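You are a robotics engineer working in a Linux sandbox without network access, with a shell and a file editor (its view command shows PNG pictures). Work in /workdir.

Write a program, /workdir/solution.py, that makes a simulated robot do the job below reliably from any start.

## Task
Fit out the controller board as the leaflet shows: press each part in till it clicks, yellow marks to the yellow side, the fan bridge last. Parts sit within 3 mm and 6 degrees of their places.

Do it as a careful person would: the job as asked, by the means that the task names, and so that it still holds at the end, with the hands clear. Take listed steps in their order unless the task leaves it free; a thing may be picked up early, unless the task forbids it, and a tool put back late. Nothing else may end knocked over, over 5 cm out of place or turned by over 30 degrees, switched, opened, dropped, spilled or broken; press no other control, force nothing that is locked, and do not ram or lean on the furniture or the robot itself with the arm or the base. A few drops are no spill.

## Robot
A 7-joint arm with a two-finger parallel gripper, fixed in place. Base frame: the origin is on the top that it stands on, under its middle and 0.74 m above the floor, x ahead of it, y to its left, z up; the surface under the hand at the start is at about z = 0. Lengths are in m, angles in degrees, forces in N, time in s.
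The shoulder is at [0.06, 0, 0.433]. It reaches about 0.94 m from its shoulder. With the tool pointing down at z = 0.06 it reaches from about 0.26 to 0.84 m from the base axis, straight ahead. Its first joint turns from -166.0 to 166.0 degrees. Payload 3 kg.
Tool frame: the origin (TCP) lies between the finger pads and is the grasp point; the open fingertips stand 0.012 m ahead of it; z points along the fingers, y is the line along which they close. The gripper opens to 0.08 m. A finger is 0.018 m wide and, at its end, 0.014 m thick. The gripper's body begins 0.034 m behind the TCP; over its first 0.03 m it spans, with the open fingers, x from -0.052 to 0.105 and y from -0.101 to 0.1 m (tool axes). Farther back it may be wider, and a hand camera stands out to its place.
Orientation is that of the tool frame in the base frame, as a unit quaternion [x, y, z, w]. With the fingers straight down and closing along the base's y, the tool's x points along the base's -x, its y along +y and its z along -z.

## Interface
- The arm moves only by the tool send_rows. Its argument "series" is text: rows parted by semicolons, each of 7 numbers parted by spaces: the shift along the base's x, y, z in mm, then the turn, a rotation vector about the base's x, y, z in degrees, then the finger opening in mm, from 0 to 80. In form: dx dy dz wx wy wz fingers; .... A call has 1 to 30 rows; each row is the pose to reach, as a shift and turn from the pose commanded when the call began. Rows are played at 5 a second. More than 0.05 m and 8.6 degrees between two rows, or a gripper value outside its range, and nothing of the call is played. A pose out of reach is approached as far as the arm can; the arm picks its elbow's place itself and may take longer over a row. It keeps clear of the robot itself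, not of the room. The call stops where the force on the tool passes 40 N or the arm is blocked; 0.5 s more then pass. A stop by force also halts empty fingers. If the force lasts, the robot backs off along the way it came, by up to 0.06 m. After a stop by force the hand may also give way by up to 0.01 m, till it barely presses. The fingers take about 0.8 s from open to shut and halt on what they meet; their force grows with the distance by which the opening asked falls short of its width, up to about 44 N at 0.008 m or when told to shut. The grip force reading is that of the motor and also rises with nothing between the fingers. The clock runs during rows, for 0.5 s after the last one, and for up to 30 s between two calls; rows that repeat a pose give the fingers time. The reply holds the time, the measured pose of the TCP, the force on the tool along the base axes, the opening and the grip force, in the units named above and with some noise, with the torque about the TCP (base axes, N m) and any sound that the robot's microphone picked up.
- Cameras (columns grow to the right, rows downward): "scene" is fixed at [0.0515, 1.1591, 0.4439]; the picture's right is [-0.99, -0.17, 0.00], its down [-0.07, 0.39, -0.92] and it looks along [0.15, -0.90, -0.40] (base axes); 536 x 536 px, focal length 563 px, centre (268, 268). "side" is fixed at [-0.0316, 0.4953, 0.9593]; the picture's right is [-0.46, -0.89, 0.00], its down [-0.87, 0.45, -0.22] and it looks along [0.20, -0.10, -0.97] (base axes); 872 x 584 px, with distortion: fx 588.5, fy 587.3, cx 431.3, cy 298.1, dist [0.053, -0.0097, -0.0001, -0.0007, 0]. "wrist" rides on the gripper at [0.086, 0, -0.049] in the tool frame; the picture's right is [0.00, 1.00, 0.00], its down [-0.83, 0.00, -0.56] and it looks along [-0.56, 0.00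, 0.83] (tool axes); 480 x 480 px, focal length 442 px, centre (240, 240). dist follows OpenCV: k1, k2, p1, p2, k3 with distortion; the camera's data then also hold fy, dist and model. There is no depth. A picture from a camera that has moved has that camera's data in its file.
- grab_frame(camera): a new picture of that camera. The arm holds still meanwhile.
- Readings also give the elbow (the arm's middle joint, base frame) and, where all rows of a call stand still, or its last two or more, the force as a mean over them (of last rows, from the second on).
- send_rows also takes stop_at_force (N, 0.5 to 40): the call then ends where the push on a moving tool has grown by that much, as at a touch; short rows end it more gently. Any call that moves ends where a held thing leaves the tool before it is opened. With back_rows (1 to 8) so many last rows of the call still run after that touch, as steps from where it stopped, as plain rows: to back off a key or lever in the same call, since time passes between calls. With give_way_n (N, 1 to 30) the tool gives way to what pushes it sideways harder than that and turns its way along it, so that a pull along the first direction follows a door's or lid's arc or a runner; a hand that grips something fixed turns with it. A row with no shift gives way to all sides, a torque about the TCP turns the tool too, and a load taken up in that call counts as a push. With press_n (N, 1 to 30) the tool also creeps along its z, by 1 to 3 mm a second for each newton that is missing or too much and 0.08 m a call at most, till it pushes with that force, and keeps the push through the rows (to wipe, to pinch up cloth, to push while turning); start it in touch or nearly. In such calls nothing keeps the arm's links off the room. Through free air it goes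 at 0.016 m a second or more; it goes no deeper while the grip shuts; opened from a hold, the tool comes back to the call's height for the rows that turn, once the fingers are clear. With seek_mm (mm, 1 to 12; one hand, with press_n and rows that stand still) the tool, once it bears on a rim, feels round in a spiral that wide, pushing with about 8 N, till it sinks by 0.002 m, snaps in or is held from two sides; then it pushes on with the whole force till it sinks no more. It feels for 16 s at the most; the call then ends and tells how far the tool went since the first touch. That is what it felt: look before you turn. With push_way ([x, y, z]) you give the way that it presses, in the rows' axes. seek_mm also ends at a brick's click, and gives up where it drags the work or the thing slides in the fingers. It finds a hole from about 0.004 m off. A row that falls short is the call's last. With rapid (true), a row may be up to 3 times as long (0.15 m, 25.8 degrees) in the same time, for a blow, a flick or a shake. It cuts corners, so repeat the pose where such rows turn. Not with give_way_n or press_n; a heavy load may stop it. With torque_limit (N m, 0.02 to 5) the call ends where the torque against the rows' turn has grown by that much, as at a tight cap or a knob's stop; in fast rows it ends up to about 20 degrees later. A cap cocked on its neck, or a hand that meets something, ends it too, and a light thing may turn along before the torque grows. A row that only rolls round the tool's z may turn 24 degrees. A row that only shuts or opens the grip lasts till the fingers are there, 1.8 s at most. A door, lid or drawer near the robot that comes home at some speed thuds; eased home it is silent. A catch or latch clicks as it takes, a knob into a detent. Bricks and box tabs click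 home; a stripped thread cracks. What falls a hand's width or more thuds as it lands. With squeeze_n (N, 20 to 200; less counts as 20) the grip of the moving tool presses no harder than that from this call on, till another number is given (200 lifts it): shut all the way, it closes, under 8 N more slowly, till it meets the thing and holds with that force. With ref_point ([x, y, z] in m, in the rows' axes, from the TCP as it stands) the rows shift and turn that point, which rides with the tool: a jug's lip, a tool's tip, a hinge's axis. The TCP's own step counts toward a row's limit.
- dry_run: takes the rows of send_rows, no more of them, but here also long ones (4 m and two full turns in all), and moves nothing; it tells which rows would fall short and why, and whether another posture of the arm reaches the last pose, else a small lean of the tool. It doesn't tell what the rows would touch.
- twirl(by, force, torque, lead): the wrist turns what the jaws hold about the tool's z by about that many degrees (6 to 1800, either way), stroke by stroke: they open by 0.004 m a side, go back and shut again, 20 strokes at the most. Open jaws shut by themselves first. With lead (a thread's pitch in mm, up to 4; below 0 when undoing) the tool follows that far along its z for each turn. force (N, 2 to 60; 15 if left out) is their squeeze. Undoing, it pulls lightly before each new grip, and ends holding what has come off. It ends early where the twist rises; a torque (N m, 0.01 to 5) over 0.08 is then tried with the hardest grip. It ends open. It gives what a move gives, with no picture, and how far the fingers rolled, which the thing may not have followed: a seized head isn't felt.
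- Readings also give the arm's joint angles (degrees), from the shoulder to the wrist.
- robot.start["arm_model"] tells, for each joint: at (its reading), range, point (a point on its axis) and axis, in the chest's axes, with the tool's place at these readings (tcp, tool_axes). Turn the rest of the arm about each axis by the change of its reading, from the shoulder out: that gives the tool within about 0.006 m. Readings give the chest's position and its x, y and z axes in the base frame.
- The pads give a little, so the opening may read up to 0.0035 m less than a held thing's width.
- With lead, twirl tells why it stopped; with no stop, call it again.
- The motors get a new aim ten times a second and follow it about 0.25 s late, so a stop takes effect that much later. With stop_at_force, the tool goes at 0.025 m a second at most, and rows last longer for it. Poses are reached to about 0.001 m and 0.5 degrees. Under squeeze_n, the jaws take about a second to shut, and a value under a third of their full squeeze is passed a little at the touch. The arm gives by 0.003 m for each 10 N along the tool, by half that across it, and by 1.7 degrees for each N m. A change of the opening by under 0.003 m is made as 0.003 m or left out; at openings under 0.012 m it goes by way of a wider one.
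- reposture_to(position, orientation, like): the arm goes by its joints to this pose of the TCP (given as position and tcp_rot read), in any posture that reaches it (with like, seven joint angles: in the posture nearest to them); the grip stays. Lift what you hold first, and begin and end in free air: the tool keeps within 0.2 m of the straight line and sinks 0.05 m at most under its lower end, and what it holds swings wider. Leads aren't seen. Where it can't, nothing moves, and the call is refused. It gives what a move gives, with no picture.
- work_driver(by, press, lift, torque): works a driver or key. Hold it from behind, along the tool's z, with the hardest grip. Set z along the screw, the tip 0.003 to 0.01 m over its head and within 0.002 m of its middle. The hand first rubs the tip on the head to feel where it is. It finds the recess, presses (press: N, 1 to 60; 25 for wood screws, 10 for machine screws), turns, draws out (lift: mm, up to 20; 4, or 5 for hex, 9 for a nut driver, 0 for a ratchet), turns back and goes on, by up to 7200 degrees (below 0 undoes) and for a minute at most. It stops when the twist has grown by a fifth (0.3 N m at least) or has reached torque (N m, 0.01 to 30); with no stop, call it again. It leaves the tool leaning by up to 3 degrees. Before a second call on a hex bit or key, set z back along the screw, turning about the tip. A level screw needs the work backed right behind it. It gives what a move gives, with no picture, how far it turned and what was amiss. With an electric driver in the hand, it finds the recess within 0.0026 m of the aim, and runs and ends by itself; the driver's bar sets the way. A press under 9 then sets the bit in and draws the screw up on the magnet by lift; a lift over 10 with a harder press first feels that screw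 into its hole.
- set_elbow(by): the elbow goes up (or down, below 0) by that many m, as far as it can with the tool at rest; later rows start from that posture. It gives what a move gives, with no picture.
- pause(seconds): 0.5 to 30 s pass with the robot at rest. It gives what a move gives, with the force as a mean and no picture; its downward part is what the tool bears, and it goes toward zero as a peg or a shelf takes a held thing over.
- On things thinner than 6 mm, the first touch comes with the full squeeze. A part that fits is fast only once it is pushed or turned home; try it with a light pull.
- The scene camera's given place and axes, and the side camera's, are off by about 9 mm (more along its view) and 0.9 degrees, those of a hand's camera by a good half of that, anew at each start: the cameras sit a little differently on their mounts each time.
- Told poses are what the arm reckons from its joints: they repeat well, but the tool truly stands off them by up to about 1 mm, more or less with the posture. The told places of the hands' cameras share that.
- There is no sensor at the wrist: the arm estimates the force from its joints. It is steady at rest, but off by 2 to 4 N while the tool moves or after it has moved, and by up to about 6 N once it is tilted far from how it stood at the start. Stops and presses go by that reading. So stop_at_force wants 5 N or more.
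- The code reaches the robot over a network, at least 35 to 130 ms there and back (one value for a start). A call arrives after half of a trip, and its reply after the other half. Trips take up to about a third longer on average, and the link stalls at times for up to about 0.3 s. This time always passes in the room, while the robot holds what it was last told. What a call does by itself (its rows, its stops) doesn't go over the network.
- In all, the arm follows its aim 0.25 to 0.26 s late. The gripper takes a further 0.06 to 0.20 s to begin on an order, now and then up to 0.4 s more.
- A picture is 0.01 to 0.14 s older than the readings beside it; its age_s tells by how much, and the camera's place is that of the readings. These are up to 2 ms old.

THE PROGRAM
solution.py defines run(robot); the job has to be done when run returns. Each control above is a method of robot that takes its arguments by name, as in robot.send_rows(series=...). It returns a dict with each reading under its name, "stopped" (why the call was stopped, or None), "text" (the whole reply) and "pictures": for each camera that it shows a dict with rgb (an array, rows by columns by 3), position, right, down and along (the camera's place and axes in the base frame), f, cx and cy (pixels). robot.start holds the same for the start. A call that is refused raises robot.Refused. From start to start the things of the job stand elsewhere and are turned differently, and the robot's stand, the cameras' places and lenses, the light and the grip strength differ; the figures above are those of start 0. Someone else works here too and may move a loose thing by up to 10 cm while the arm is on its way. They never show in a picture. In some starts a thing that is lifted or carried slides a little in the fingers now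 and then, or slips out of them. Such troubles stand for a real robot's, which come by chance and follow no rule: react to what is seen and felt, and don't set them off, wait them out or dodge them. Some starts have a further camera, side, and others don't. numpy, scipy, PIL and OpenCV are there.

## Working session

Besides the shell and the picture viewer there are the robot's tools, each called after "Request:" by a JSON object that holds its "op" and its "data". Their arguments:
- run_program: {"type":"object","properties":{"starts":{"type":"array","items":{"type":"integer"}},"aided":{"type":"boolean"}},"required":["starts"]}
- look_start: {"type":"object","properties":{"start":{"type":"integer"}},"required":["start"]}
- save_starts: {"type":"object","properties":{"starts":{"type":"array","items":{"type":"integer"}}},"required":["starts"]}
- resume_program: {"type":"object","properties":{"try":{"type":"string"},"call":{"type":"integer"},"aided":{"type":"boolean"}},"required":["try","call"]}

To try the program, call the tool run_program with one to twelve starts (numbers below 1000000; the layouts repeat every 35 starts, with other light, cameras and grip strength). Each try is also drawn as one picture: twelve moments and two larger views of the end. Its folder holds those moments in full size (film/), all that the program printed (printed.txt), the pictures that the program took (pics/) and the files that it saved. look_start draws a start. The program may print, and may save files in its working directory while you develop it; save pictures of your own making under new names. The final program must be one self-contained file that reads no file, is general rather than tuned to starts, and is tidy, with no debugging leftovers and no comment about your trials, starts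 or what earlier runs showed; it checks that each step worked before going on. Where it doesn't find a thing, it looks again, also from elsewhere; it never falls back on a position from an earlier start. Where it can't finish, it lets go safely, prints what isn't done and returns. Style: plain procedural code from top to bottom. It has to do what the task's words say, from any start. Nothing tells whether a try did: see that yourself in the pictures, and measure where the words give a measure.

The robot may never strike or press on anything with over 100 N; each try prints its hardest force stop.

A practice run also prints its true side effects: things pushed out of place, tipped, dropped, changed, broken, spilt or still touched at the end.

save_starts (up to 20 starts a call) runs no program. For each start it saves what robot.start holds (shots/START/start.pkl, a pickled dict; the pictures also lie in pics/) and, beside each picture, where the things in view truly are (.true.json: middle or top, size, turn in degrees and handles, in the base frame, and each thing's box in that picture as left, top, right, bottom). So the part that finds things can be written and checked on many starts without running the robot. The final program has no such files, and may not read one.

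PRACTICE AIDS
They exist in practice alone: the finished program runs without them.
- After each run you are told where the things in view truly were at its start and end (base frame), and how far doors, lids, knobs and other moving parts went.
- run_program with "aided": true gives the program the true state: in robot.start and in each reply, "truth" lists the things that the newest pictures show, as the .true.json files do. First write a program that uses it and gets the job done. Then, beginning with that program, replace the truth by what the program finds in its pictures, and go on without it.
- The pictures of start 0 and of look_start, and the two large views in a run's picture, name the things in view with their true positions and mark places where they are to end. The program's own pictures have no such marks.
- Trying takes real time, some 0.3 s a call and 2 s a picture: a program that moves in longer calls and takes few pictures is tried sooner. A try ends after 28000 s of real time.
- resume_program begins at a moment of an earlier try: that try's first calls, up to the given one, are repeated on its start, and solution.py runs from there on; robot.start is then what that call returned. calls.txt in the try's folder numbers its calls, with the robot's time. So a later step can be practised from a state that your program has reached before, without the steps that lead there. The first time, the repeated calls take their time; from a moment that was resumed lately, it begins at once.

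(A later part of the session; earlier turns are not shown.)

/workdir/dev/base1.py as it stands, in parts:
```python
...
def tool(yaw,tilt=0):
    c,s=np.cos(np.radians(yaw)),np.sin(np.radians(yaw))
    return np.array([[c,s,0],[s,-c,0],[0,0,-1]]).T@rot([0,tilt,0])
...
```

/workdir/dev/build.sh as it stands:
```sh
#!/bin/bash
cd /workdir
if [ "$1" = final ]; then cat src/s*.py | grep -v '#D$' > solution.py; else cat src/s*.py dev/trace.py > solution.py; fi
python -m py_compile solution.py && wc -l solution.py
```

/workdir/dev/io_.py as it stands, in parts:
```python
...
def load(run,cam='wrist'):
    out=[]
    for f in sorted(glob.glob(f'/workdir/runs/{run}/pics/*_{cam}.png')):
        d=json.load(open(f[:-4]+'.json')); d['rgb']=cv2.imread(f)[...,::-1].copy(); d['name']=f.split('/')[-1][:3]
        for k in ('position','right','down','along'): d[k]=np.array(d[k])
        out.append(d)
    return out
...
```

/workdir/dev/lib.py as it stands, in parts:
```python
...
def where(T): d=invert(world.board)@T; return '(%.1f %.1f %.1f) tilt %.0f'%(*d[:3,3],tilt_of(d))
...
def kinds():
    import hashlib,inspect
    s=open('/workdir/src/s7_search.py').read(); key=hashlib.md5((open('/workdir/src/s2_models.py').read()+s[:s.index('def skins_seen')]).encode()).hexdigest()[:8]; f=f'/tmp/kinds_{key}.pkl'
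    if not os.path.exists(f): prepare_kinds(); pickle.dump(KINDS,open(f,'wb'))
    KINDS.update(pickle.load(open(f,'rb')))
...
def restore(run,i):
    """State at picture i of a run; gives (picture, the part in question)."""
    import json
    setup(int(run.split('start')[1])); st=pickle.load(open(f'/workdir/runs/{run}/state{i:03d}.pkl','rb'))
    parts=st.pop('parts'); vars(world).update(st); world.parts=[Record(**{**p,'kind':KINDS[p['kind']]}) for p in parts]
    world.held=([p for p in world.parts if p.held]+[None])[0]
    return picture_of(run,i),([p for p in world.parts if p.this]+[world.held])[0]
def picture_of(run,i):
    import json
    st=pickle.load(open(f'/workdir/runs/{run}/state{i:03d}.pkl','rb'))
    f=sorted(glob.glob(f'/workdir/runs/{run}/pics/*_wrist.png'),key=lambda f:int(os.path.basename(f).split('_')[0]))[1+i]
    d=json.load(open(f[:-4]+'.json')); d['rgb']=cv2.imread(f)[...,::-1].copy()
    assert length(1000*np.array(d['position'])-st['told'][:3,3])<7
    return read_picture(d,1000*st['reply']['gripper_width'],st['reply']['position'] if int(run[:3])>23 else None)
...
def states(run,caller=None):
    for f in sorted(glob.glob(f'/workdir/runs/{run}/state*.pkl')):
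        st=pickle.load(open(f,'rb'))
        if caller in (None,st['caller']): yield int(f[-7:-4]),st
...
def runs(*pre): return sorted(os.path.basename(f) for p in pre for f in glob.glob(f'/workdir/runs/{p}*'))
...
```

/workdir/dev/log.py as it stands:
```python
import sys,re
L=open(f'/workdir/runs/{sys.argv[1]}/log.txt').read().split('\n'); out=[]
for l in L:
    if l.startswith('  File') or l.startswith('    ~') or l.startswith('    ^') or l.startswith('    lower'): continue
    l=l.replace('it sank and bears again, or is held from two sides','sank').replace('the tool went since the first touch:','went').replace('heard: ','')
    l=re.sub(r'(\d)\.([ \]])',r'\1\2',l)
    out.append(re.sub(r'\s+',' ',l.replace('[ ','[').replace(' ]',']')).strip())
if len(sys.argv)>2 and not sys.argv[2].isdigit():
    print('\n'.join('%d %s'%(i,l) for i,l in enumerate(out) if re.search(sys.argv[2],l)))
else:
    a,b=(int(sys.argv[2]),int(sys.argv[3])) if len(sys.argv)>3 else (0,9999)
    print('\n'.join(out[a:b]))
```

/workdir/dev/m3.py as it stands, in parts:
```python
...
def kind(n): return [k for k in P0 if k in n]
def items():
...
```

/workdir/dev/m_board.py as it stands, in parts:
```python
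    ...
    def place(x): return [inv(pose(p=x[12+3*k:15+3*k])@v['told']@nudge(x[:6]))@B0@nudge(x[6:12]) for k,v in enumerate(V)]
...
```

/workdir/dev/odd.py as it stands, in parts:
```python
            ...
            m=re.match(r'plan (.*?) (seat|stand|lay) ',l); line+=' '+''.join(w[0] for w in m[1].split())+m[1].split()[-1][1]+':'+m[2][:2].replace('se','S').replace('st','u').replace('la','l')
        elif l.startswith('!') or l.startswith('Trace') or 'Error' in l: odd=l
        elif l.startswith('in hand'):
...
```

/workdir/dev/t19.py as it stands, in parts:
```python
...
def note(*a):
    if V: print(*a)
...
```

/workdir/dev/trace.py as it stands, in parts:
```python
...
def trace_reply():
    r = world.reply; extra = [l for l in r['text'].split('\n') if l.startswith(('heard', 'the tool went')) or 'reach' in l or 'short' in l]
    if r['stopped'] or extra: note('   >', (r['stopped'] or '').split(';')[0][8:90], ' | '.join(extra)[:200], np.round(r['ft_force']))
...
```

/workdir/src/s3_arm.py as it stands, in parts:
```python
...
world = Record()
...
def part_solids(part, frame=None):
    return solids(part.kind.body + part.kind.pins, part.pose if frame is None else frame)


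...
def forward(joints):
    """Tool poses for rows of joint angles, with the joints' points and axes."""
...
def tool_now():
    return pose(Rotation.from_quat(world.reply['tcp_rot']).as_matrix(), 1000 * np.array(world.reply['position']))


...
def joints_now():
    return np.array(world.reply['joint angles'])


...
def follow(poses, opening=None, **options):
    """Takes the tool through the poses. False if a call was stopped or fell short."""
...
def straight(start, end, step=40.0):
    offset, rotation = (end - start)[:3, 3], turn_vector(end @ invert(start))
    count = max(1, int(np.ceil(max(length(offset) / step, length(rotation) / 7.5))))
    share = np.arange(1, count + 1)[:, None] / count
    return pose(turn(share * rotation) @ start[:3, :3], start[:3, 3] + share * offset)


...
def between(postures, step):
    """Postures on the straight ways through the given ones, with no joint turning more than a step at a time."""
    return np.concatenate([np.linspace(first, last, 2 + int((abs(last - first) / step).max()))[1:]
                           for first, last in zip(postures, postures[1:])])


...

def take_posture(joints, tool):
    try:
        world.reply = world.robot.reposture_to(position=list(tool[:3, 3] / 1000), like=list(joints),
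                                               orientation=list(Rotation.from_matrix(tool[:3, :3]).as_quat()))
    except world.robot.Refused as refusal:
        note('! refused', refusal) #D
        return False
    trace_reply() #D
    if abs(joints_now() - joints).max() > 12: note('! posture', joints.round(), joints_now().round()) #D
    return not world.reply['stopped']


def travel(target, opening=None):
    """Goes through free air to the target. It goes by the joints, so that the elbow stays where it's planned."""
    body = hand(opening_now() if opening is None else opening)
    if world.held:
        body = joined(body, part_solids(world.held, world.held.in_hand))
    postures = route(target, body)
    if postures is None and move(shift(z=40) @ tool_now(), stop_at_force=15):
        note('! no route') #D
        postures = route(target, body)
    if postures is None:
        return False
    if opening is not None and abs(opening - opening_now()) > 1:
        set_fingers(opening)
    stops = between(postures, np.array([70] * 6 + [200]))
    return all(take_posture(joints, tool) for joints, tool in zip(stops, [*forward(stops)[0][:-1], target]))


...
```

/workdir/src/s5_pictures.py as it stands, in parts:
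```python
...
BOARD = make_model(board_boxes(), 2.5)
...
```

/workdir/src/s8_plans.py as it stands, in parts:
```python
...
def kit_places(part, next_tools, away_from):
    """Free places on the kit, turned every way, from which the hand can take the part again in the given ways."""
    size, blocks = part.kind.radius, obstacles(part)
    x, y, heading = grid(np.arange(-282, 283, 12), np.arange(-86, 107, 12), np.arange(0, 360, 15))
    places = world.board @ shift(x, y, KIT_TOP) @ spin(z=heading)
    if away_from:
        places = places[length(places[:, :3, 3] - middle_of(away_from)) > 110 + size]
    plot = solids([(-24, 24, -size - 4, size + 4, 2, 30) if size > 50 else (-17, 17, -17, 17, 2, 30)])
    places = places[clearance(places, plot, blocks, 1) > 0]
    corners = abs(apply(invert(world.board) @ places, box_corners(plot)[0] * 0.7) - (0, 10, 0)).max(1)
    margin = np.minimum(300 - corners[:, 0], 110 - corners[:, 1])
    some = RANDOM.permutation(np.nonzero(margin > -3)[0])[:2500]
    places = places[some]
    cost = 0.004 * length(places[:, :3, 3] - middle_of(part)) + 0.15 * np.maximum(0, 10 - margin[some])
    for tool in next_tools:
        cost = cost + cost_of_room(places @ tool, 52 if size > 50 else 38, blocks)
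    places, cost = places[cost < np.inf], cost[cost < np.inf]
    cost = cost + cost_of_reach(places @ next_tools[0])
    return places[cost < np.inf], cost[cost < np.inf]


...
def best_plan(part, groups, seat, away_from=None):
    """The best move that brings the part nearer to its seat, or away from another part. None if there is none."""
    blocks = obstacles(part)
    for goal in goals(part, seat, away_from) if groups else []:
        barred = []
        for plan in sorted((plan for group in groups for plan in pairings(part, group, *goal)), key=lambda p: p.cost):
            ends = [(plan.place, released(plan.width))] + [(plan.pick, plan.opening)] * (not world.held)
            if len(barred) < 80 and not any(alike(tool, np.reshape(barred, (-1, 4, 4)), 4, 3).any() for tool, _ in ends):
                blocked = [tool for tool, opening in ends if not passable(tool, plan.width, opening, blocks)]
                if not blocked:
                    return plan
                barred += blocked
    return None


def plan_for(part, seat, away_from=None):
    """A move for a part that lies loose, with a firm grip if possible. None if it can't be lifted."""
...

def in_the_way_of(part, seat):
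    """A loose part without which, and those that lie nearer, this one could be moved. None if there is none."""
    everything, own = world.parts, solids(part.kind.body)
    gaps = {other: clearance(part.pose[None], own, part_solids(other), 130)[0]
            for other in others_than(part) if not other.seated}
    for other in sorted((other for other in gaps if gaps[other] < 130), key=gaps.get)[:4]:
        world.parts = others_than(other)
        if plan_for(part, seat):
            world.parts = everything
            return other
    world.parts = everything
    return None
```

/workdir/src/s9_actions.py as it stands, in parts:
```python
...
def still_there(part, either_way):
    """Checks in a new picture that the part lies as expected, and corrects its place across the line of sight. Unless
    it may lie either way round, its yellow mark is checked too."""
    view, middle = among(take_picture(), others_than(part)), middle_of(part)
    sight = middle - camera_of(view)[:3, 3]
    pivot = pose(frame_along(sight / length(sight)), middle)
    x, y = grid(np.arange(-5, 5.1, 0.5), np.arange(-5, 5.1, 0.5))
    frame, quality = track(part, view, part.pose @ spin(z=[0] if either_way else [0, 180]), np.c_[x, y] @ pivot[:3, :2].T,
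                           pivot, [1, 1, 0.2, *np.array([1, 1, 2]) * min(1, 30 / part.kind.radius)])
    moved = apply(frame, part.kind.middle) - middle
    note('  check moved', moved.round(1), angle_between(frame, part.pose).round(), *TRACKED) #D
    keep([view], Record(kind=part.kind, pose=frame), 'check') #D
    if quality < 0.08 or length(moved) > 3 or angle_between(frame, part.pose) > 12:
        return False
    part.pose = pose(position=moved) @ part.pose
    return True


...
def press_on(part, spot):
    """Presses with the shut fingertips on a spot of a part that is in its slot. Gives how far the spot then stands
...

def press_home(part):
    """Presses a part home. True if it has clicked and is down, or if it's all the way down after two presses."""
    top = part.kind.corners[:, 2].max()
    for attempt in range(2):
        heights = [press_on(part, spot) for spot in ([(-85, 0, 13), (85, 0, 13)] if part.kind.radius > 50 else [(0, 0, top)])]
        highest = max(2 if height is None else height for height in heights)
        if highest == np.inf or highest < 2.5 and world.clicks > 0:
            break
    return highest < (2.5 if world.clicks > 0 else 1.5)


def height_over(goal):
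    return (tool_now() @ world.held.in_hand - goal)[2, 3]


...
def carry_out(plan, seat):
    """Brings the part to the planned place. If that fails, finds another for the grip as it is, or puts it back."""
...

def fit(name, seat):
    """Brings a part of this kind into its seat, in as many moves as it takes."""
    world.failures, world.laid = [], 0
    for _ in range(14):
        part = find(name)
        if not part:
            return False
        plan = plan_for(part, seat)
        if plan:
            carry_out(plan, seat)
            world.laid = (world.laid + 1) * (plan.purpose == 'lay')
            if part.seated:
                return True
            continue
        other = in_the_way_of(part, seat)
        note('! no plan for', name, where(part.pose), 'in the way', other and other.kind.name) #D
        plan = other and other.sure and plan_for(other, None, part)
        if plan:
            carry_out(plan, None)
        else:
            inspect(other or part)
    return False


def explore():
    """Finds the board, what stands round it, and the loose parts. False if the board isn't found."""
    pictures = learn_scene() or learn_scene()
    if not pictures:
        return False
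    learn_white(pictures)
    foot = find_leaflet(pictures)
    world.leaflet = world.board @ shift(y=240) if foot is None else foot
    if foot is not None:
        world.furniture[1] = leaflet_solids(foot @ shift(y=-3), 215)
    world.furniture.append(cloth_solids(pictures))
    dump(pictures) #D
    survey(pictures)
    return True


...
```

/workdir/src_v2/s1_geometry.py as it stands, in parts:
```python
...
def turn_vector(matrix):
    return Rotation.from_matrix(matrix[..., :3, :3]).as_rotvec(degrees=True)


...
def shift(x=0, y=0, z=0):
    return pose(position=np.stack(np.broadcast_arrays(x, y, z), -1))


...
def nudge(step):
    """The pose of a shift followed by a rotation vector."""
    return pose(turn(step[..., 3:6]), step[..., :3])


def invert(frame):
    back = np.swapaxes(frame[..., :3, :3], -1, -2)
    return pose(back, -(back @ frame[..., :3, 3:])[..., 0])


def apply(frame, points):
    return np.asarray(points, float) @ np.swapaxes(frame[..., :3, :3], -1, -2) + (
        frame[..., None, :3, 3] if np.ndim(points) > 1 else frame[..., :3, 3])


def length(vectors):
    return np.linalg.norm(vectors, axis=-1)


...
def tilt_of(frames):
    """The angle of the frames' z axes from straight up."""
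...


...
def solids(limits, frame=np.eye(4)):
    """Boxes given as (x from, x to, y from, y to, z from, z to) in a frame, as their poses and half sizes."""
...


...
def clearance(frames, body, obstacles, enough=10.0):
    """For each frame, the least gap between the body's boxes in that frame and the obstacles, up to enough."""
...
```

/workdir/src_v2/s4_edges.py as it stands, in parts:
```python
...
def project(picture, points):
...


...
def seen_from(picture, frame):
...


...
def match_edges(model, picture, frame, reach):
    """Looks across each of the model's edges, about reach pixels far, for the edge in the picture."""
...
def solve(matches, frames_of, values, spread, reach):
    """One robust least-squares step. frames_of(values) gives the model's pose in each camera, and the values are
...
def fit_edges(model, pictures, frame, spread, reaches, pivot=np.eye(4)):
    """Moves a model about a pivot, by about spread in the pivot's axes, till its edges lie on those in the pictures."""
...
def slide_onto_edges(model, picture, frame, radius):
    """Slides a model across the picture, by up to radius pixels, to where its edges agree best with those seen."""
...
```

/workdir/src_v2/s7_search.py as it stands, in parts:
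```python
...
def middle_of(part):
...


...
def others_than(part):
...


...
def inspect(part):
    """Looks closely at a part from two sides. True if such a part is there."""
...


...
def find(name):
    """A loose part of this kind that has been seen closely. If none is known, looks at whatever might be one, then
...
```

```bash
cd /workdir; python dev/log.py 033_start6 120 138 | cut -c1-150; echo; python dev/log.py 033_start6 174 187 | cut -c1-150; echo;  python dev/log.py 033_start6 236 251 | cut -c1-150; cat runs/033*/log.txt | grep -E 'pressed to' | awk '{printf "%s/%s ",$3,$5}'; cd dev; cat > t24.py <<'E'
from lib import *
kinds()
run=sys.argv[1]; pic,part=restore(run,int(sys.argv[2]))
for p in world.parts: print(p.kind.name,where(p.pose),p.sure,p.seated,round(p.merit))
E
OMP_NUM_THREADS=1 python t24.py 033_start6 99
```

```text
grip 18.0 of 19.0 room 1.1 off [0.1 0.1 -0.1]
in hand [0.1 -0.1 0] [0 0.2 -0] q 0.22 [p55 t47]
board [1.1 0.3 0.3] [0.1 -0.1 0] q 0.29
> in row 8: the force on the tool changed by as much as was asked [-2 2 2]
dipped to 5.5
dipped to 5.5
> in row 8: the force on the tool changed by as much as was asked [-1 -0 2]
dipped to 6.2
> in row 10: sank went [-0.0011, -0.0061, -0.0085] [-1 -0 6]
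sought to [0.1 -4.6 -2] of 6.6 clicks 0 width 17.7
> in row 6: the force on the tool changed by as much as was asked [1 0 1]
touch at 5.2
> in row 13: the force on the tool changed by as much as was asked [0 2 3]
pressed to 4.5 clicks 0
> in row 6: the force on the tool changed by as much as was asked [0 -0 2]
touch at 4.4
> in row 13: the force on the tool changed by as much as was asked snap [0 1 5]
pressed to 0.6 clicks 1

check moved [0.1 -0.3 -0.1] 0.0 [280 278 254 228 217] [0.15 0.16 0.16 0.13 0.12] [p74 t66]
grip 8.0 of 8.0 room 12.9 off [0.1 0.4 0.5]
in hand [0.1 -0.2 0.1] [0.1 -0 -0.1] q 0.18 [p75 t67]
board [-1 -0.4 0.4] [-0.1 0 0.1] q 0.35
> in row 10: sank went [0.0017, 0.0003, -0.0052] [-0 0 3]
sought to [-1.1 -0.1 -0.5] of 8.0 clicks 0 width 8.0
> in row 8: the force on the tool changed by as much as was asked [1 -1 1]
touch at 3.7
> in row 10: the force on the tool changed by as much as was asked [2 -1 1]
pressed to 2.4 clicks 0
> in row 8: the force on the tool changed by as much as was asked [0 -0 2]
touch at 2.5
> in row 10: the force on the tool changed by as much as was asked snap [-1 -1 6]

! refused it found no way there; nothing moved [p97 t91]
seen plug (149.8 46.0 18.7) tilt 0 merit 245.0 0.26 [p98 t91]
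plan plug seat w21 o31 c18.6 pick -24 place -24 at (-24.0 -46.0 34.6) tilt 0 t=1134 [p98 t93]
check moved [0.2 0.1 -0.1] 0.0 [388 391 208 206 180] [0.3 0.3 0.19 0.28 0.23] [p99 t93]
grip 20.0 of 20.6 room 8.5 off [-1.1 0.6 -0.3]
! no route [p99 t94]
! replan stand w20 o0 c0.5 pick -24 place -24 at (150.0 46.0 18.8) tilt 0 [p99 t94]
in hand [-0.1 -0.1 -0.1] [-0 -0.2 0] q 0.16 [p100 t94]
> in row 13: the force on the tool changed by as much as was asked [0 1 2]
! refused it found no way there; nothing moved [p101 t95]
seen plug (149.9 46.2 18.7) tilt 0 merit 228.0 0.28 [p102 t95]
plan plug seat w21 o26 c23.5 pick +30 place +30 at (-24.0 -46.0 34.6) tilt 0 t=1173 [p102 t97]
check moved [0.2 -0.4 0.1] 0.0 [433 434 257 220 203] [0.28 0.28 0.18 0.17 0.15] [p103 t97]
grip 19.8 of 20.6 room 8.3 off [-0.3 0 -0.3]
! no route [p103 t98]
-0.2/1 -0.0/1 -0.3/1 -0.2/1 0.9/1 0.1/1 0.4/1 0.5/1 0.3/1 0.5/1 0.3/1 1.0/1 0.9/1 -0.2/1 -0.4/1 0.1/1 -0.2/1 -0.0/1 -0.0/1 -0.1/1 0.7/1 0.3/1 0.3/1 0.1/1 0.5/1 1.0/1 -0.8/1 2.9/0 -1.0/1 -1.4/1 -0.6/1 -0.4/1 -0.5/1 0.2/1 -0.5/1 -0.8/1 -1.3/1 -1.0/1 -0.7/1 1.0/1 0.4/1 0.0/1 0.3/1 0.3/1 0.9/1 4.5/0 0.6/1 0.5/1 0.8/1 2.4/0 0.2/1 0.2/1 0.8/1 1.2/1 blue driver (-60.1 32.0 34.7) tilt 0 True True 245
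fan bridge (-184.9 94.4 22.0) tilt 0 False False 3809
plug (-22.8 -42.5 44.0) tilt 78 False False 23
blue driver (-20.4 31.9 34.7) tilt 0 True True 273
red fuse (-70.4 -8.3 34.5) tilt 0 True True 115
blue driver (19.8 31.8 34.7) tilt 0 True True 221
red driver (59.6 31.9 34.7) tilt 0 True True 285
blue fuse (-29.1 -8.3 34.9) tilt 0 True True 280
radio (67.5 -11.1 34.9) tilt 0 True True 499
relay (17.0 -10.3 34.7) tilt 0 True True 151
memory stick (51.0 -48.4 35.0) tilt 0 True True 203
plug (-69.3 -46.2 35.0) tilt 0 True True 303
plug (149.8 46.0 18.7) tilt 0 True False 245
```

```bash
cd /workdir; for n in 32 6 10 12; do echo $n; python dev/log.py 033_start$n '^board' | awk '{printf "%s %s %s | ",$3,$4,$5}'; echo;  python dev/log.py 033_start$n '^check' | awk '{printf "%s %s %s | ",$4,$5,$6}'; echo; done; python dev/log.py 033_start32 44 56 | cut -c1-150; cd dev;  OMP_NUM_THREADS=1 OPENBLAS_NUM_THREADS=1 python - <<'E'
from lib import *
for run in runs('033','027_start32'):
    s=pickle.load(open(f'/workdir/runs/{run}/scene.pkl','rb')); print(run,s['error'][:3,3],turn_vector(s['error']),s['board'][:3,3],turn_vector(s['board']))
E
```

```text
32
[0.8 -0.7 0.4] | [-1.4 0.3 0.7] | [-1.4 0.4 0.9] | [0.6 -0.3 0.4] | [1.2 1.4 0.4] | [-0.5 -1.5 0.5] | [-1.6 0.4 0.1] | [2 -0.7 0.7] | [-0 -0.4 0.6] | [-2.1 -0.1 1.1] | [-2.1 0.2 0.9] | [-1.6 0.3 0.5] | 
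[-1 -1.9 -1] | [1.2 1.2 -0.9] | [0.1 -0.1 -0.2] | [0.7 0.6 -0.6] | [1 -2 -0] | [0.2 -3.2 -0] | [-0.7 -3 -0.1] | [-0.5 -0.4 -0.1] | [0.4 2.1 -0.9] | [-0.3 -2.8 -0.8] | [0.3 -3.4 -0.1] | [0.4 -1.5 0.2] | [-1 0.6 -0.7] | [-0.4 0.2 -0.1] | [0.1 2.3 0.1] | [-0.2 2.6 -0.2] | [-1.3 -0.9 -0.2] | [-1.6 0.7 0.2] | [0.7 -0.3 0.8] | [0.6 -2.9 -0] | [-1.3 2.6 -0.7] | [-0.1 0.6 0.2] | [0.4 -0.1 0.1] | [0.1 0.1 -0.1] | [0.1 -1.2 -0.7] | [-0.1 1 0.3] | [0.1 4 0.2] | [-0.3 -0.5 -0.1] | [0.4 0.7 0] | [0.3 0.5 0.1] | [-0.1 -0.4 -0.3] | [0.2 -0.1 -0.1] | [0.6 0.5 0.4] | [0.7 3.6 0.4] | [0.5 -0.1 -0.4] | 
6
[-0.1 -0 0.1] | [-0.4 -0.1 0.1] | [-0.2 -0.2 0.1] | [-0.4 -0.1 0.1] | [-0.4 -0.3 -0.1] | [1.1 0.3 0.3] | [-0.5 -1.1 0.3] | [1 0.3 0.1] | [-1 -0.4 0.4] | [-1.3 -0.2 0.4] | [-1.3 -0.7 0.3] | 
[0.2 -0.1 -0.2] | [-0.2 0.5 -0.1] | [0.2 -0.3 0.2] | [-0.2 0.3 -0.2] | [-0.1 -0.2 0] | [0.1 0.1 -0.1] | [0 -0.2 -0.4] | [0 0.2 0] | [-0.3 0.4 -0.3] | [-0.5 0.4 -0.3] | [0.1 -0.1 -0] | [0.2 -0.4 -0.3] | [-0.2 0.1 -0.2] | [-0.5 1.2 1] | [0.1 -0.3 -0.1] | [0 -0.7 0] | [-0.4 -0.4 -0] | [0 0.2 -0.2] | [0.3 0.1 -0.6] | [0.1 0 0] | [-0 -0.2 -0.1] | [0.2 0.1 -0.1] | [0.2 -0.4 0.1] | [0.2 0 -0.4] | [-0.1 -0.1 -0] | [0.4 0.3 -0.2] | [-0.1 0.1 -0.2] | [-0.3 -0.1 -0.1] | [0.4 -0.2 0] | [-0.2 0.6 -0.5] | [0.3 0.2 -0.3] | [0.1 0.1 -0.3] | [-0.1 -0.5 0.3] | 
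10
[-0.4 -0.1 0.5] | [-0.7 -0.2 0.3] | [-0.9 -0.1 0.4] | [-0.5 0.4 0.5] | [-0.7 -0.7 -0.1] | [-2 -0.1 0.6] | [-1.2 0.3 0.3] | [1.2 -0 0.2] | [-1.2 -0.1 0.4] | [-0.9 -0 0.3] | [-1.1 0.4 0.5] | [0.6 -0.2 0.3] | 
[0.4 -0.1 -0.3] | [0.6 0.6 -0] | [0.5 0.1 -0.1] | [-0.1 -0.4 0.2] | [-0.4 -0.3 -0.1] | [0.1 -0.2 0.1] | [-0.1 0.3 0.2] | [0.2 0.4 -0.2] | [0 -0.3 -0.2] | [-0.2 0.9 0.1] | [0.9 -0.1 0.1] | [-0.5 0.2 -0] | [-0.6 -0 0.2] | [-0.1 0.3 0.1] | [0.5 -0.3 0.1] | [0.5 -0.2 -0.5] | [0 -0.1 0.1] | [0 -0.6 -0.1] | [0.6 -0.2 -0.2] | [0.1 0.4 -0] | [-0.4 0.2 0] | [0 -0.4 -0] | [-0.1 0.8 0.5] | 
12
[0.3 0.4 0.2] | [0.5 0.3 0.5] | [-0.1 0.1 0.1] | [0.3 0.1 0.3] | [0.3 -0.2 0.2] | [-0 -0.6 0.4] | [-0.2 -0.3 0.6] | [-0.1 0.7 0.1] | [-0.4 0.5 0.1] | [0 0.3 -0.1] | [-0.1 0.3 0.2] | [-0.8 0.1 0.3] | 
[0 -0.1 -0.1] | [0.1 0.1 0.1] | [-0.7 0.6 -0.2] | [-0.4 -0.3 0] | [0 0.3 0.1] | [0.1 0.2 0.1] | [-0.1 0 0.1] | [-0.2 -0.2 -0] | [-0.2 -0.1 -0.3] | [0.1 -0.2 -0.1] | [-0.3 0.1 0.4] | [-0.1 0.2 0.6] | [-0.3 -0 -0.1] | [0.4 -0.3 -0.4] | [-0.1 -0.5 0.1] | [-0.3 0.2 0] | [0.7 -0 -0] | [-0.3 0 -0] | [-0.2 0.1 -0] | [0 0 0] | [0.3 0.4 0] | [0.2 -0 -0] | [-0.4 -0 -0.1] | [-0.2 0.1 0] | [-0.1 0.1 0] | [-0.2 0.1 -0] | [-0.4 0 0] | [0.1 0.4 -0.3] | [0.1 0 -0.2] | [0.2 -0.1 -0.4] | [0.3 -0 -0.4] | [0.2 -0 -0.4] | [0.4 0.1 -0.5] | [0.2 -0 -0.4] | [0.2 0 -0.4] | [-0.1 -0.3 -0.3] | [0 -0.4 -0.4] | [0.3 0.7 -0.2] | [0.4 0.1 -0] | [0 -0.2 -0.2] | [0.6 -0.1 0.3] | [-0 -0.1 -0] | 
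plan blue driver seat w14 o24 c4.0 pick +0 place +0 at (-20.0 32.0 34.6) tilt 0 t=230 [p28 t15]
check moved [0.7 0.6 -0.6] 0.0 [358 362 200 170 202] [0.25 0.25 0.19 0.17 0.19] [p29 t15]
grip 13.1 of 14.0 room 12.3 off [-0.6 0.3 -0.2]
in hand [-0.3 0.3 -0.4] [-0.2 -0 -0] q 0.18 [p30 t16]
board [-1.4 0.3 0.7] [0.4 0.4 0.2] q 0.21
> in row 10: sank went [0.0013, -0.0009, -0.0003] [-1 -3 4]
sought to [0.3 0.8 4.4] of 6.0 clicks 0 width 13.3
> in row 6: the force on the tool changed by as much as was asked [-1 -0 3]
touch at 6.2
> in row 15: the force on the tool changed by as much as was asked [-2 -1 6]
pressed to 2.9 clicks 0
> in row 8: the force on the tool changed by as much as was asked [-0 -0 2]
027_start32 [ 3.03 -0.14  7.56] [ 0.26  0.52 -0.07] [188.93 519.76  -0.1 ] [  0.01   0.   -90.02]
033_start10 [-4.72  0.9   3.63] [ 0.15 -0.    0.04] [431.17 232.78  -0.1 ] [  -0.03   -0.11 -135.01]
033_start12 [-0.23  0.08 -1.02] [ 0.33  0.21 -0.21] [431.58 304.25   0.12] [   0.04    0.04 -135.05]
033_start32 [ 3.48 -0.23  7.68] [ 0.25  0.38 -0.22] [189.06 519.59  -0.03] [ -0.01   0.   -89.97]
033_start6 [-3.9  -4.41  3.22] [ 0.09  0.13 -0.01] [519.75 -89.95  -0.04] [  -0.07   -0.01 -179.99]
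```

```bash
cd /workdir; python dev/log.py 027_start32 '^check' | head -24 | awk '{printf "%s %s %s | ",$4,$5,$6}'; echo; python - <<'E'
import glob,json,numpy as np,pickle
for n in (32,6,10,12):
    F=sorted(glob.glob(f'/workdir/runs/033_start{n}/pics/*_wrist.json'),key=lambda f:int(f.split('/')[-1].split('_')[0]))[1:]
    A=[json.load(open(f)) for f in F]; print(n,'age',np.percentile([a['age_s'] for a in A],[0,50,100]),end=' ')
    L=[l.split() for l in open(f'/workdir/runs/033_start{n}/calls.txt')]; d=[float(b[1])-float(a[1]) for a,b in zip(L,L[1:]) if b[-1]=='grab_frame']; print('dt',np.mean(d).round(3))
E
cd dev; OMP_NUM_THREADS=1 python - <<'E'
from lib import *
import json
for run in ('033_start32','027_start32'):
    F=sorted(glob.glob(f'/workdir/runs/{run}/pics/*_wrist.json'),key=lambda f:int(f.split('/')[-1].split('_')[0]))[1:]
    D=np.array([1000*np.array(json.load(open(F[i]))['position'])-st['told'][:3,3] for i,st in states(run)])
    print(run,np.percentile(length(D),[50,90,100]))
E
```

```text
[-0.6 -1.3 -0.6] | [-0.8 -0 0.1] | [0.1 -0.8 0.1] | [-0.5 -1 -1.5] | [-0 0.9 -0.1] | [0.5 -0.4 -0.4] | [0.3 0.9 -0.2] | [-0.2 -1.8 -0.5] | [0.3 -2.9 -0] | [-0.3 -0.3 -0.2] | [-0.4 1.6 -0.2] | [0.1 -0.9 -0] | [-0.1 0.6 0.1] | [0.3 -2.9 -0.1] | [-1.2 1.5 -1] | [0.4 -0.1 0] | [0.5 -0.2 0.1] | [-0.3 -2.2 0.3] | [0.7 -0.3 0.1] | [0.5 -0.1 0] | [-0.2 1.8 -1.3] | [0 -0.4 -0] | [0.9 0.1 -0.8] | [1.2 -3 0.1] | 
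32 age [0.013 0.028 0.045] dt 0.036
6 age [0.081 0.098 0.114] dt 0.12
10 age [0.015 0.033 0.048] dt 0.072
12 age [0.018 0.033 0.051] dt 0.129
033_start32 [0.91 1.2  1.56]
027_start32 [0.89 1.15 1.35]
```

```bash
cd /workdir/dev; cat > t25.py <<'E'
from lib import *
import json
kinds()
for run in sys.argv[1:]:
    S=dict(states(run)); M=[]; ids=[]
    print(run,{k:v for k,v in json.load(open(sorted(glob.glob(f'/workdir/runs/{run}/pics/*_wrist.json'))[3])).items() if k in('f','fy','cx','cy','dist')})
    for i in list(S)[:10]+list(S)[10::3]:
        restore(run,max(i,10)); pic=picture_of(run,i)
        g=slide_onto_edges(BOARD,pic,world.board,10); fr,q=fit_edges(BOARD,[pic],g,[3,3,3,0.6,0.6,0.6],[5,3,2,1.5,1])
        m=match_edges(BOARD,pic,seen_from(pic,fr),1)
        if q>0.22 and len(m.weights)>150: M.append(m); ids.append(i)
    level=world.board; e0=world.camera_error
    def report(tag,F):
        r=[]
        for m,f in zip(M,F):
            miss=((project(m.picture,apply(f,m.points))-m.pixels)*m.normals).sum(1); r.append(np.median(abs(miss[m.weights>0.3]))*np.median(apply(f,m.points)[:,2])/m.picture.focal)
        print(tag,'mm miss',np.percentile(r,[50,80,100]))
    report('as run',[invert(m.picture.told@e0)@level for m in M])
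    for name,spread in (('all',[6,6,6,.6,.6,.6,20,20,.3,.05,.05,3,1e-4]),('focal',[6,6,6,.6,.6,.6,20,20,.3,.05,.05,3,3])):
        v=np.r_[e0[:3,3],turn_vector(e0),np.zeros(7)]
        fo=lambda v:[np.diag([1+v[12]/100,1+v[12]/100,1,1])@invert(m.picture.told@nudge(v))@level@nudge(v[6:]) for m in M]
        for reach in (20,8,3,2,2): v,q=solve(M,fo,v,spread,reach)
        print(name,len(M),v,round(q,2)); report(name,fo(v))
    print('run',e0[:3,3],turn_vector(e0))
E
OMP_NUM_THREADS=1 OPENBLAS_NUM_THREADS=1 python t25.py 033_start32 033_start10
```

```text
033_start32 {'f': 442.5, 'cx': 240.0, 'cy': 240.0}
as run mm miss [0.46 1.01 1.87]
all 44 [ 1.92 -0.11  8.81  0.2   0.69 -0.28 -0.02  0.24  0.15 -0.13 -0.03  0.02  0.  ] 0.22
all mm miss [0.4  0.66 1.12]
focal 44 [ 1.72 -0.21  8.07  0.17  0.73 -0.27 -0.    0.29  0.14 -0.12 -0.04  0.01  0.36] 0.22
focal mm miss [0.4  0.71 1.24]
run [ 3.48 -0.23  7.68] [ 0.25  0.38 -0.22]
033_start10 {'f': 442.5, 'cx': 240.0, 'cy': 240.0}
as run mm miss [0.3  0.46 0.88]
all 29 [-4.18  0.95  3.52  0.13 -0.08  0.05 -0.22  0.17  0.26  0.09  0.07 -0.01 -0.  ] 0.34
all mm miss [0.23 0.32 0.73]
focal 29 [-4.17  0.94  4.1   0.12 -0.08  0.05 -0.22  0.16  0.33  0.09  0.06 -0.01 -0.38] 0.34
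focal mm miss [0.22 0.32 0.54]
run [-4.72  0.9   3.63] [ 0.15 -0.    0.04]
```

```bash
cd /workdir; python - <<'E'
p='src/s3_arm.py'; s=open(p).read()
a=s.index('def take_posture('); b=s.index('def travel(')
s=s[:a]+'''def take_posture(joints, tool):
    """Goes to a tool pose by the joints or, where that is refused, by rows along the same way."""
    try:
        world.reply = world.robot.reposture_to(position=list(tool[:3, 3] / 1000), like=list(joints),
                                               orientation=list(Rotation.from_matrix(tool[:3, :3]).as_quat()))
    except world.robot.Refused:
        note('  refused', joints_now().round(), joints.round(), tool_now()[:3, 3].round(), tool[:3, 3].round()) #D
        way = [tool_now(), *forward(between([joints_now(), joints], 4))[0][:-1], tool, tool]
        return follow(np.concatenate([straight(first, last) for first, last in zip(way, way[1:])]))
    trace_reply() #D
    if abs(joints_now() - joints)[:4].max() > 20: note('! posture', joints.round(), joints_now().round()) #D
    return not world.reply['stopped']


'''+s[b:]
open(p,'w').write(s)
p='src/s9_actions.py'; s=open(p).read()
s=s.replace("if quality < 0.08 or length(moved) > 3 or","if quality < 0.08 or length(moved) > (4.5 if quality > 0.15 else 3) or")
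a=s.index('def press_home'); b=s.index('def height_over')
s=s[:a]+'''def press_home(part):
    """Presses a part till it has clicked and is down. Without a click it counts only if it's all the way down."""
    spots = [(-85, 0, 13), (85, 0, 13)] if part.kind.radius > 50 else [(0, 0, part.kind.corners[:, 2].max())]
    for _ in range(3):
        heights = [height for height in (press_on(part, spot) for spot in spots) if height is not None]
        if np.inf in heights:
            return False
        if world.clicks > 0 and max(heights, default=0) < 2.5:
            return True
    return max(heights, default=np.inf) < 1.5


'''+s[b:]
a=s.index('def fit(name'); b=s.index('def explore')
s=s[:a]+'''def clear_away(other, place):
    """Looks closely at a loose part that is in the way and, if it's really there, takes it away from a place."""
    plan = other.sure and plan_for(other, None, place)
    if plan:
        carry_out(plan, None)
    else:
        inspect(other)


def fit(name, seat):
    """Brings a part of this kind into its seat, in as many moves as it takes."""
    world.failures, world.laid, place = [], 0, apply(world.board, seat)
    for _ in range(16):
        part = find(name)
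        if not part:
            return False
        other = on_the_seat(part, seat)
        plan = None if other else plan_for(part, seat)
        if plan and plan.purpose != 'seat' and tilt_of(part.pose) < 5:
            other = next(iter(loose_parts_near(part, world.board @ shift(*seat), 70)), None)
        if other:
            note('! by the seat:', other.kind.name, where(other.pose), other.sure) #D
            clear_away(other, place)
        elif plan:
            carry_out(plan, seat)
            world.laid = (world.laid + 1) * (plan.purpose == 'lay')
            if part.seated:
                return True
        else:
            other = in_the_way_of(part, seat)
            note('! no plan for', name, where(part.pose), 'in the way', other and other.kind.name) #D
            if other:
                clear_away(other, middle_of(part))
            else:
                inspect(part)
    return False


'''+s[b:]
s=s.replace("        other = on_the_seat(part, seat)\n        plan = None if other else plan_for(part, seat)\n        if plan and plan.purpose != 'seat' and tilt_of(part.pose) < 5:\n            other = next(iter(loose_parts_near(part, world.board @ shift(*seat), 70)), None)\n        if other:\n            note('! by the seat:', other.kind.name, where(other.pose), other.sure) #D\n            clear_away(other, place)\n",
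"        plan = plan_for(part, seat)\n        hindered = plan and plan.purpose != 'seat' and tilt_of(part.pose) < 5\n        others = loose_parts_near(part, seated, 70 if hindered else 8)\n        if others:\n            note('! by the seat:', others[0].kind.name, where(others[0].pose), others[0].sure) #D\n            clear_away(others[0], seated[:3, 3])\n")
s=s.replace("world.failures, world.laid, place = [], 0, apply(world.board, seat)","world.failures, world.laid, seated = [], 0, world.board @ shift(*seat)")
open(p,'w').write(s)
p='src/s8_plans.py'; s=open(p).read()
s=s.replace("    if away_from:\n        places = places[length(places[:, :3, 3] - middle_of(away_from)) > 110 + size]","    if away_from is not None:\n        places = places[length(places[:, :3, 3] - away_from) > 110 + size]")
s=s.replace('"""The best move that brings the part nearer to its seat, or away from another part. None if there is none."""','"""The best move that brings the part nearer to its seat, or away from a point. None if there is none."""')
a=s.index('def in_the_way_of')
s=s[:a]+'''def loose_parts_near(part, frame, reach):
    """The other loose parts that would be within reach of this one if it had this pose, the nearest first."""
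    gaps = {other: clearance(frame[None], solids(part.kind.body), part_solids(other), reach)[0]
            for other in others_than(part) if not other.seated and (other.sure or other.merit > 20)}
    return sorted((other for other in gaps if gaps[other] < reach), key=gaps.get)


def in_the_way_of(part, seat):
    """A loose part without which, and those that lie nearer, this one could be moved. None if there is none."""
    everything = world.parts
    for other in loose_parts_near(part, part.pose, 130)[:4]:
        world.parts = others_than(other)
        if plan_for(part, seat):
            world.parts = everything
            return other
    world.parts = everything
    return None
'''
open(p,'w').write(s)
E
sed -n '/^def clear_away/,/^def explore/p' src/s9_actions.py; python dev/log.py 033_start6 'rough|seen' | head -20
```

```text
def clear_away(other, place):
    """Looks closely at a loose part that is in the way and, if it's really there, takes it away from a place."""
    plan = other.sure and plan_for(other, None, place)
    if plan:
        carry_out(plan, None)
    else:
        inspect(other)


def fit(name, seat):
    """Brings a part of this kind into its seat, in as many moves as it takes."""
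    world.failures, world.laid, seated = [], 0, world.board @ shift(*seat)
    for _ in range(16):
        part = find(name)
        if not part:
            return False
        plan = plan_for(part, seat)
        hindered = plan and plan.purpose != 'seat' and tilt_of(part.pose) < 5
        others = loose_parts_near(part, seated, 70 if hindered else 8)
        if others:
            note('! by the seat:', others[0].kind.name, where(others[0].pose), others[0].sure) #D
            clear_away(others[0], seated[:3, 3])
        elif plan:
            carry_out(plan, seat)
            world.laid = (world.laid + 1) * (plan.purpose == 'lay')
            if part.seated:
                return True
        else:
            other = in_the_way_of(part, seat)
            note('! no plan for', name, where(part.pose), 'in the way', other and other.kind.name) #D
            if other:
                clear_away(other, middle_of(part))
            else:
                inspect(part)
    return False


def explore():
1 rough fan bridge (-184.2 94.2 23.0) tilt 3 3071
2 rough plug (250.2 -50.2 15.6) tilt 82 492
3 rough plug (269.2 38.7 15.5) tilt 90 478
4 rough red driver (-340.8 -90.8 9.3) tilt 89 309
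5 rough blue driver (42.4 -126.1 8.8) tilt 99 302
6 rough blue fuse (-178.7 30.1 13.7) tilt 90 298
7 rough blue driver (-181.1 -28.1 22.6) tilt 93 249
8 rough blue driver (-204.0 -101.0 20.2) tilt 103 210
9 rough memory stick (263.7 -27.0 19.5) tilt 5 144
10 rough red fuse (-204.5 5.3 25.1) tilt 5 108
11 rough radio (201.1 57.3 18.3) tilt 8 454
12 rough relay (-414.9 -212.4 11.4) tilt 51 235
13 rough relay (155.3 5.1 21.8) tilt 0 182
14 seen blue driver (42.8 -125.6 7.9) tilt 94 merit 312.0 0.33 [p11 t0]
20 seen blue driver (162.7 -88.6 17.9) tilt 0 merit 245.0 0.33 [p15 t4]
33 rough fan bridge (-184.9 94.4 22.0) tilt 0 3809
34 rough red driver (-341.5 -91.1 7.0) tilt 94 307
35 rough blue fuse (-178.9 30.8 14.1) tilt 90 285
36 rough blue fuse (-379.7 -45.7 12.4) tilt 105 283
37 rough blue driver (-204.4 -100.3 19.1) tilt 102 241
```

```bash
cd /workdir; sed -i "s/elif l.startswith('!') or/elif l.startswith(('!','refused')) or/" dev/odd.py; dev/build.sh; python -m pyflakes solution.py 2>/dev/null | head
```

```text
1848 solution.py
```

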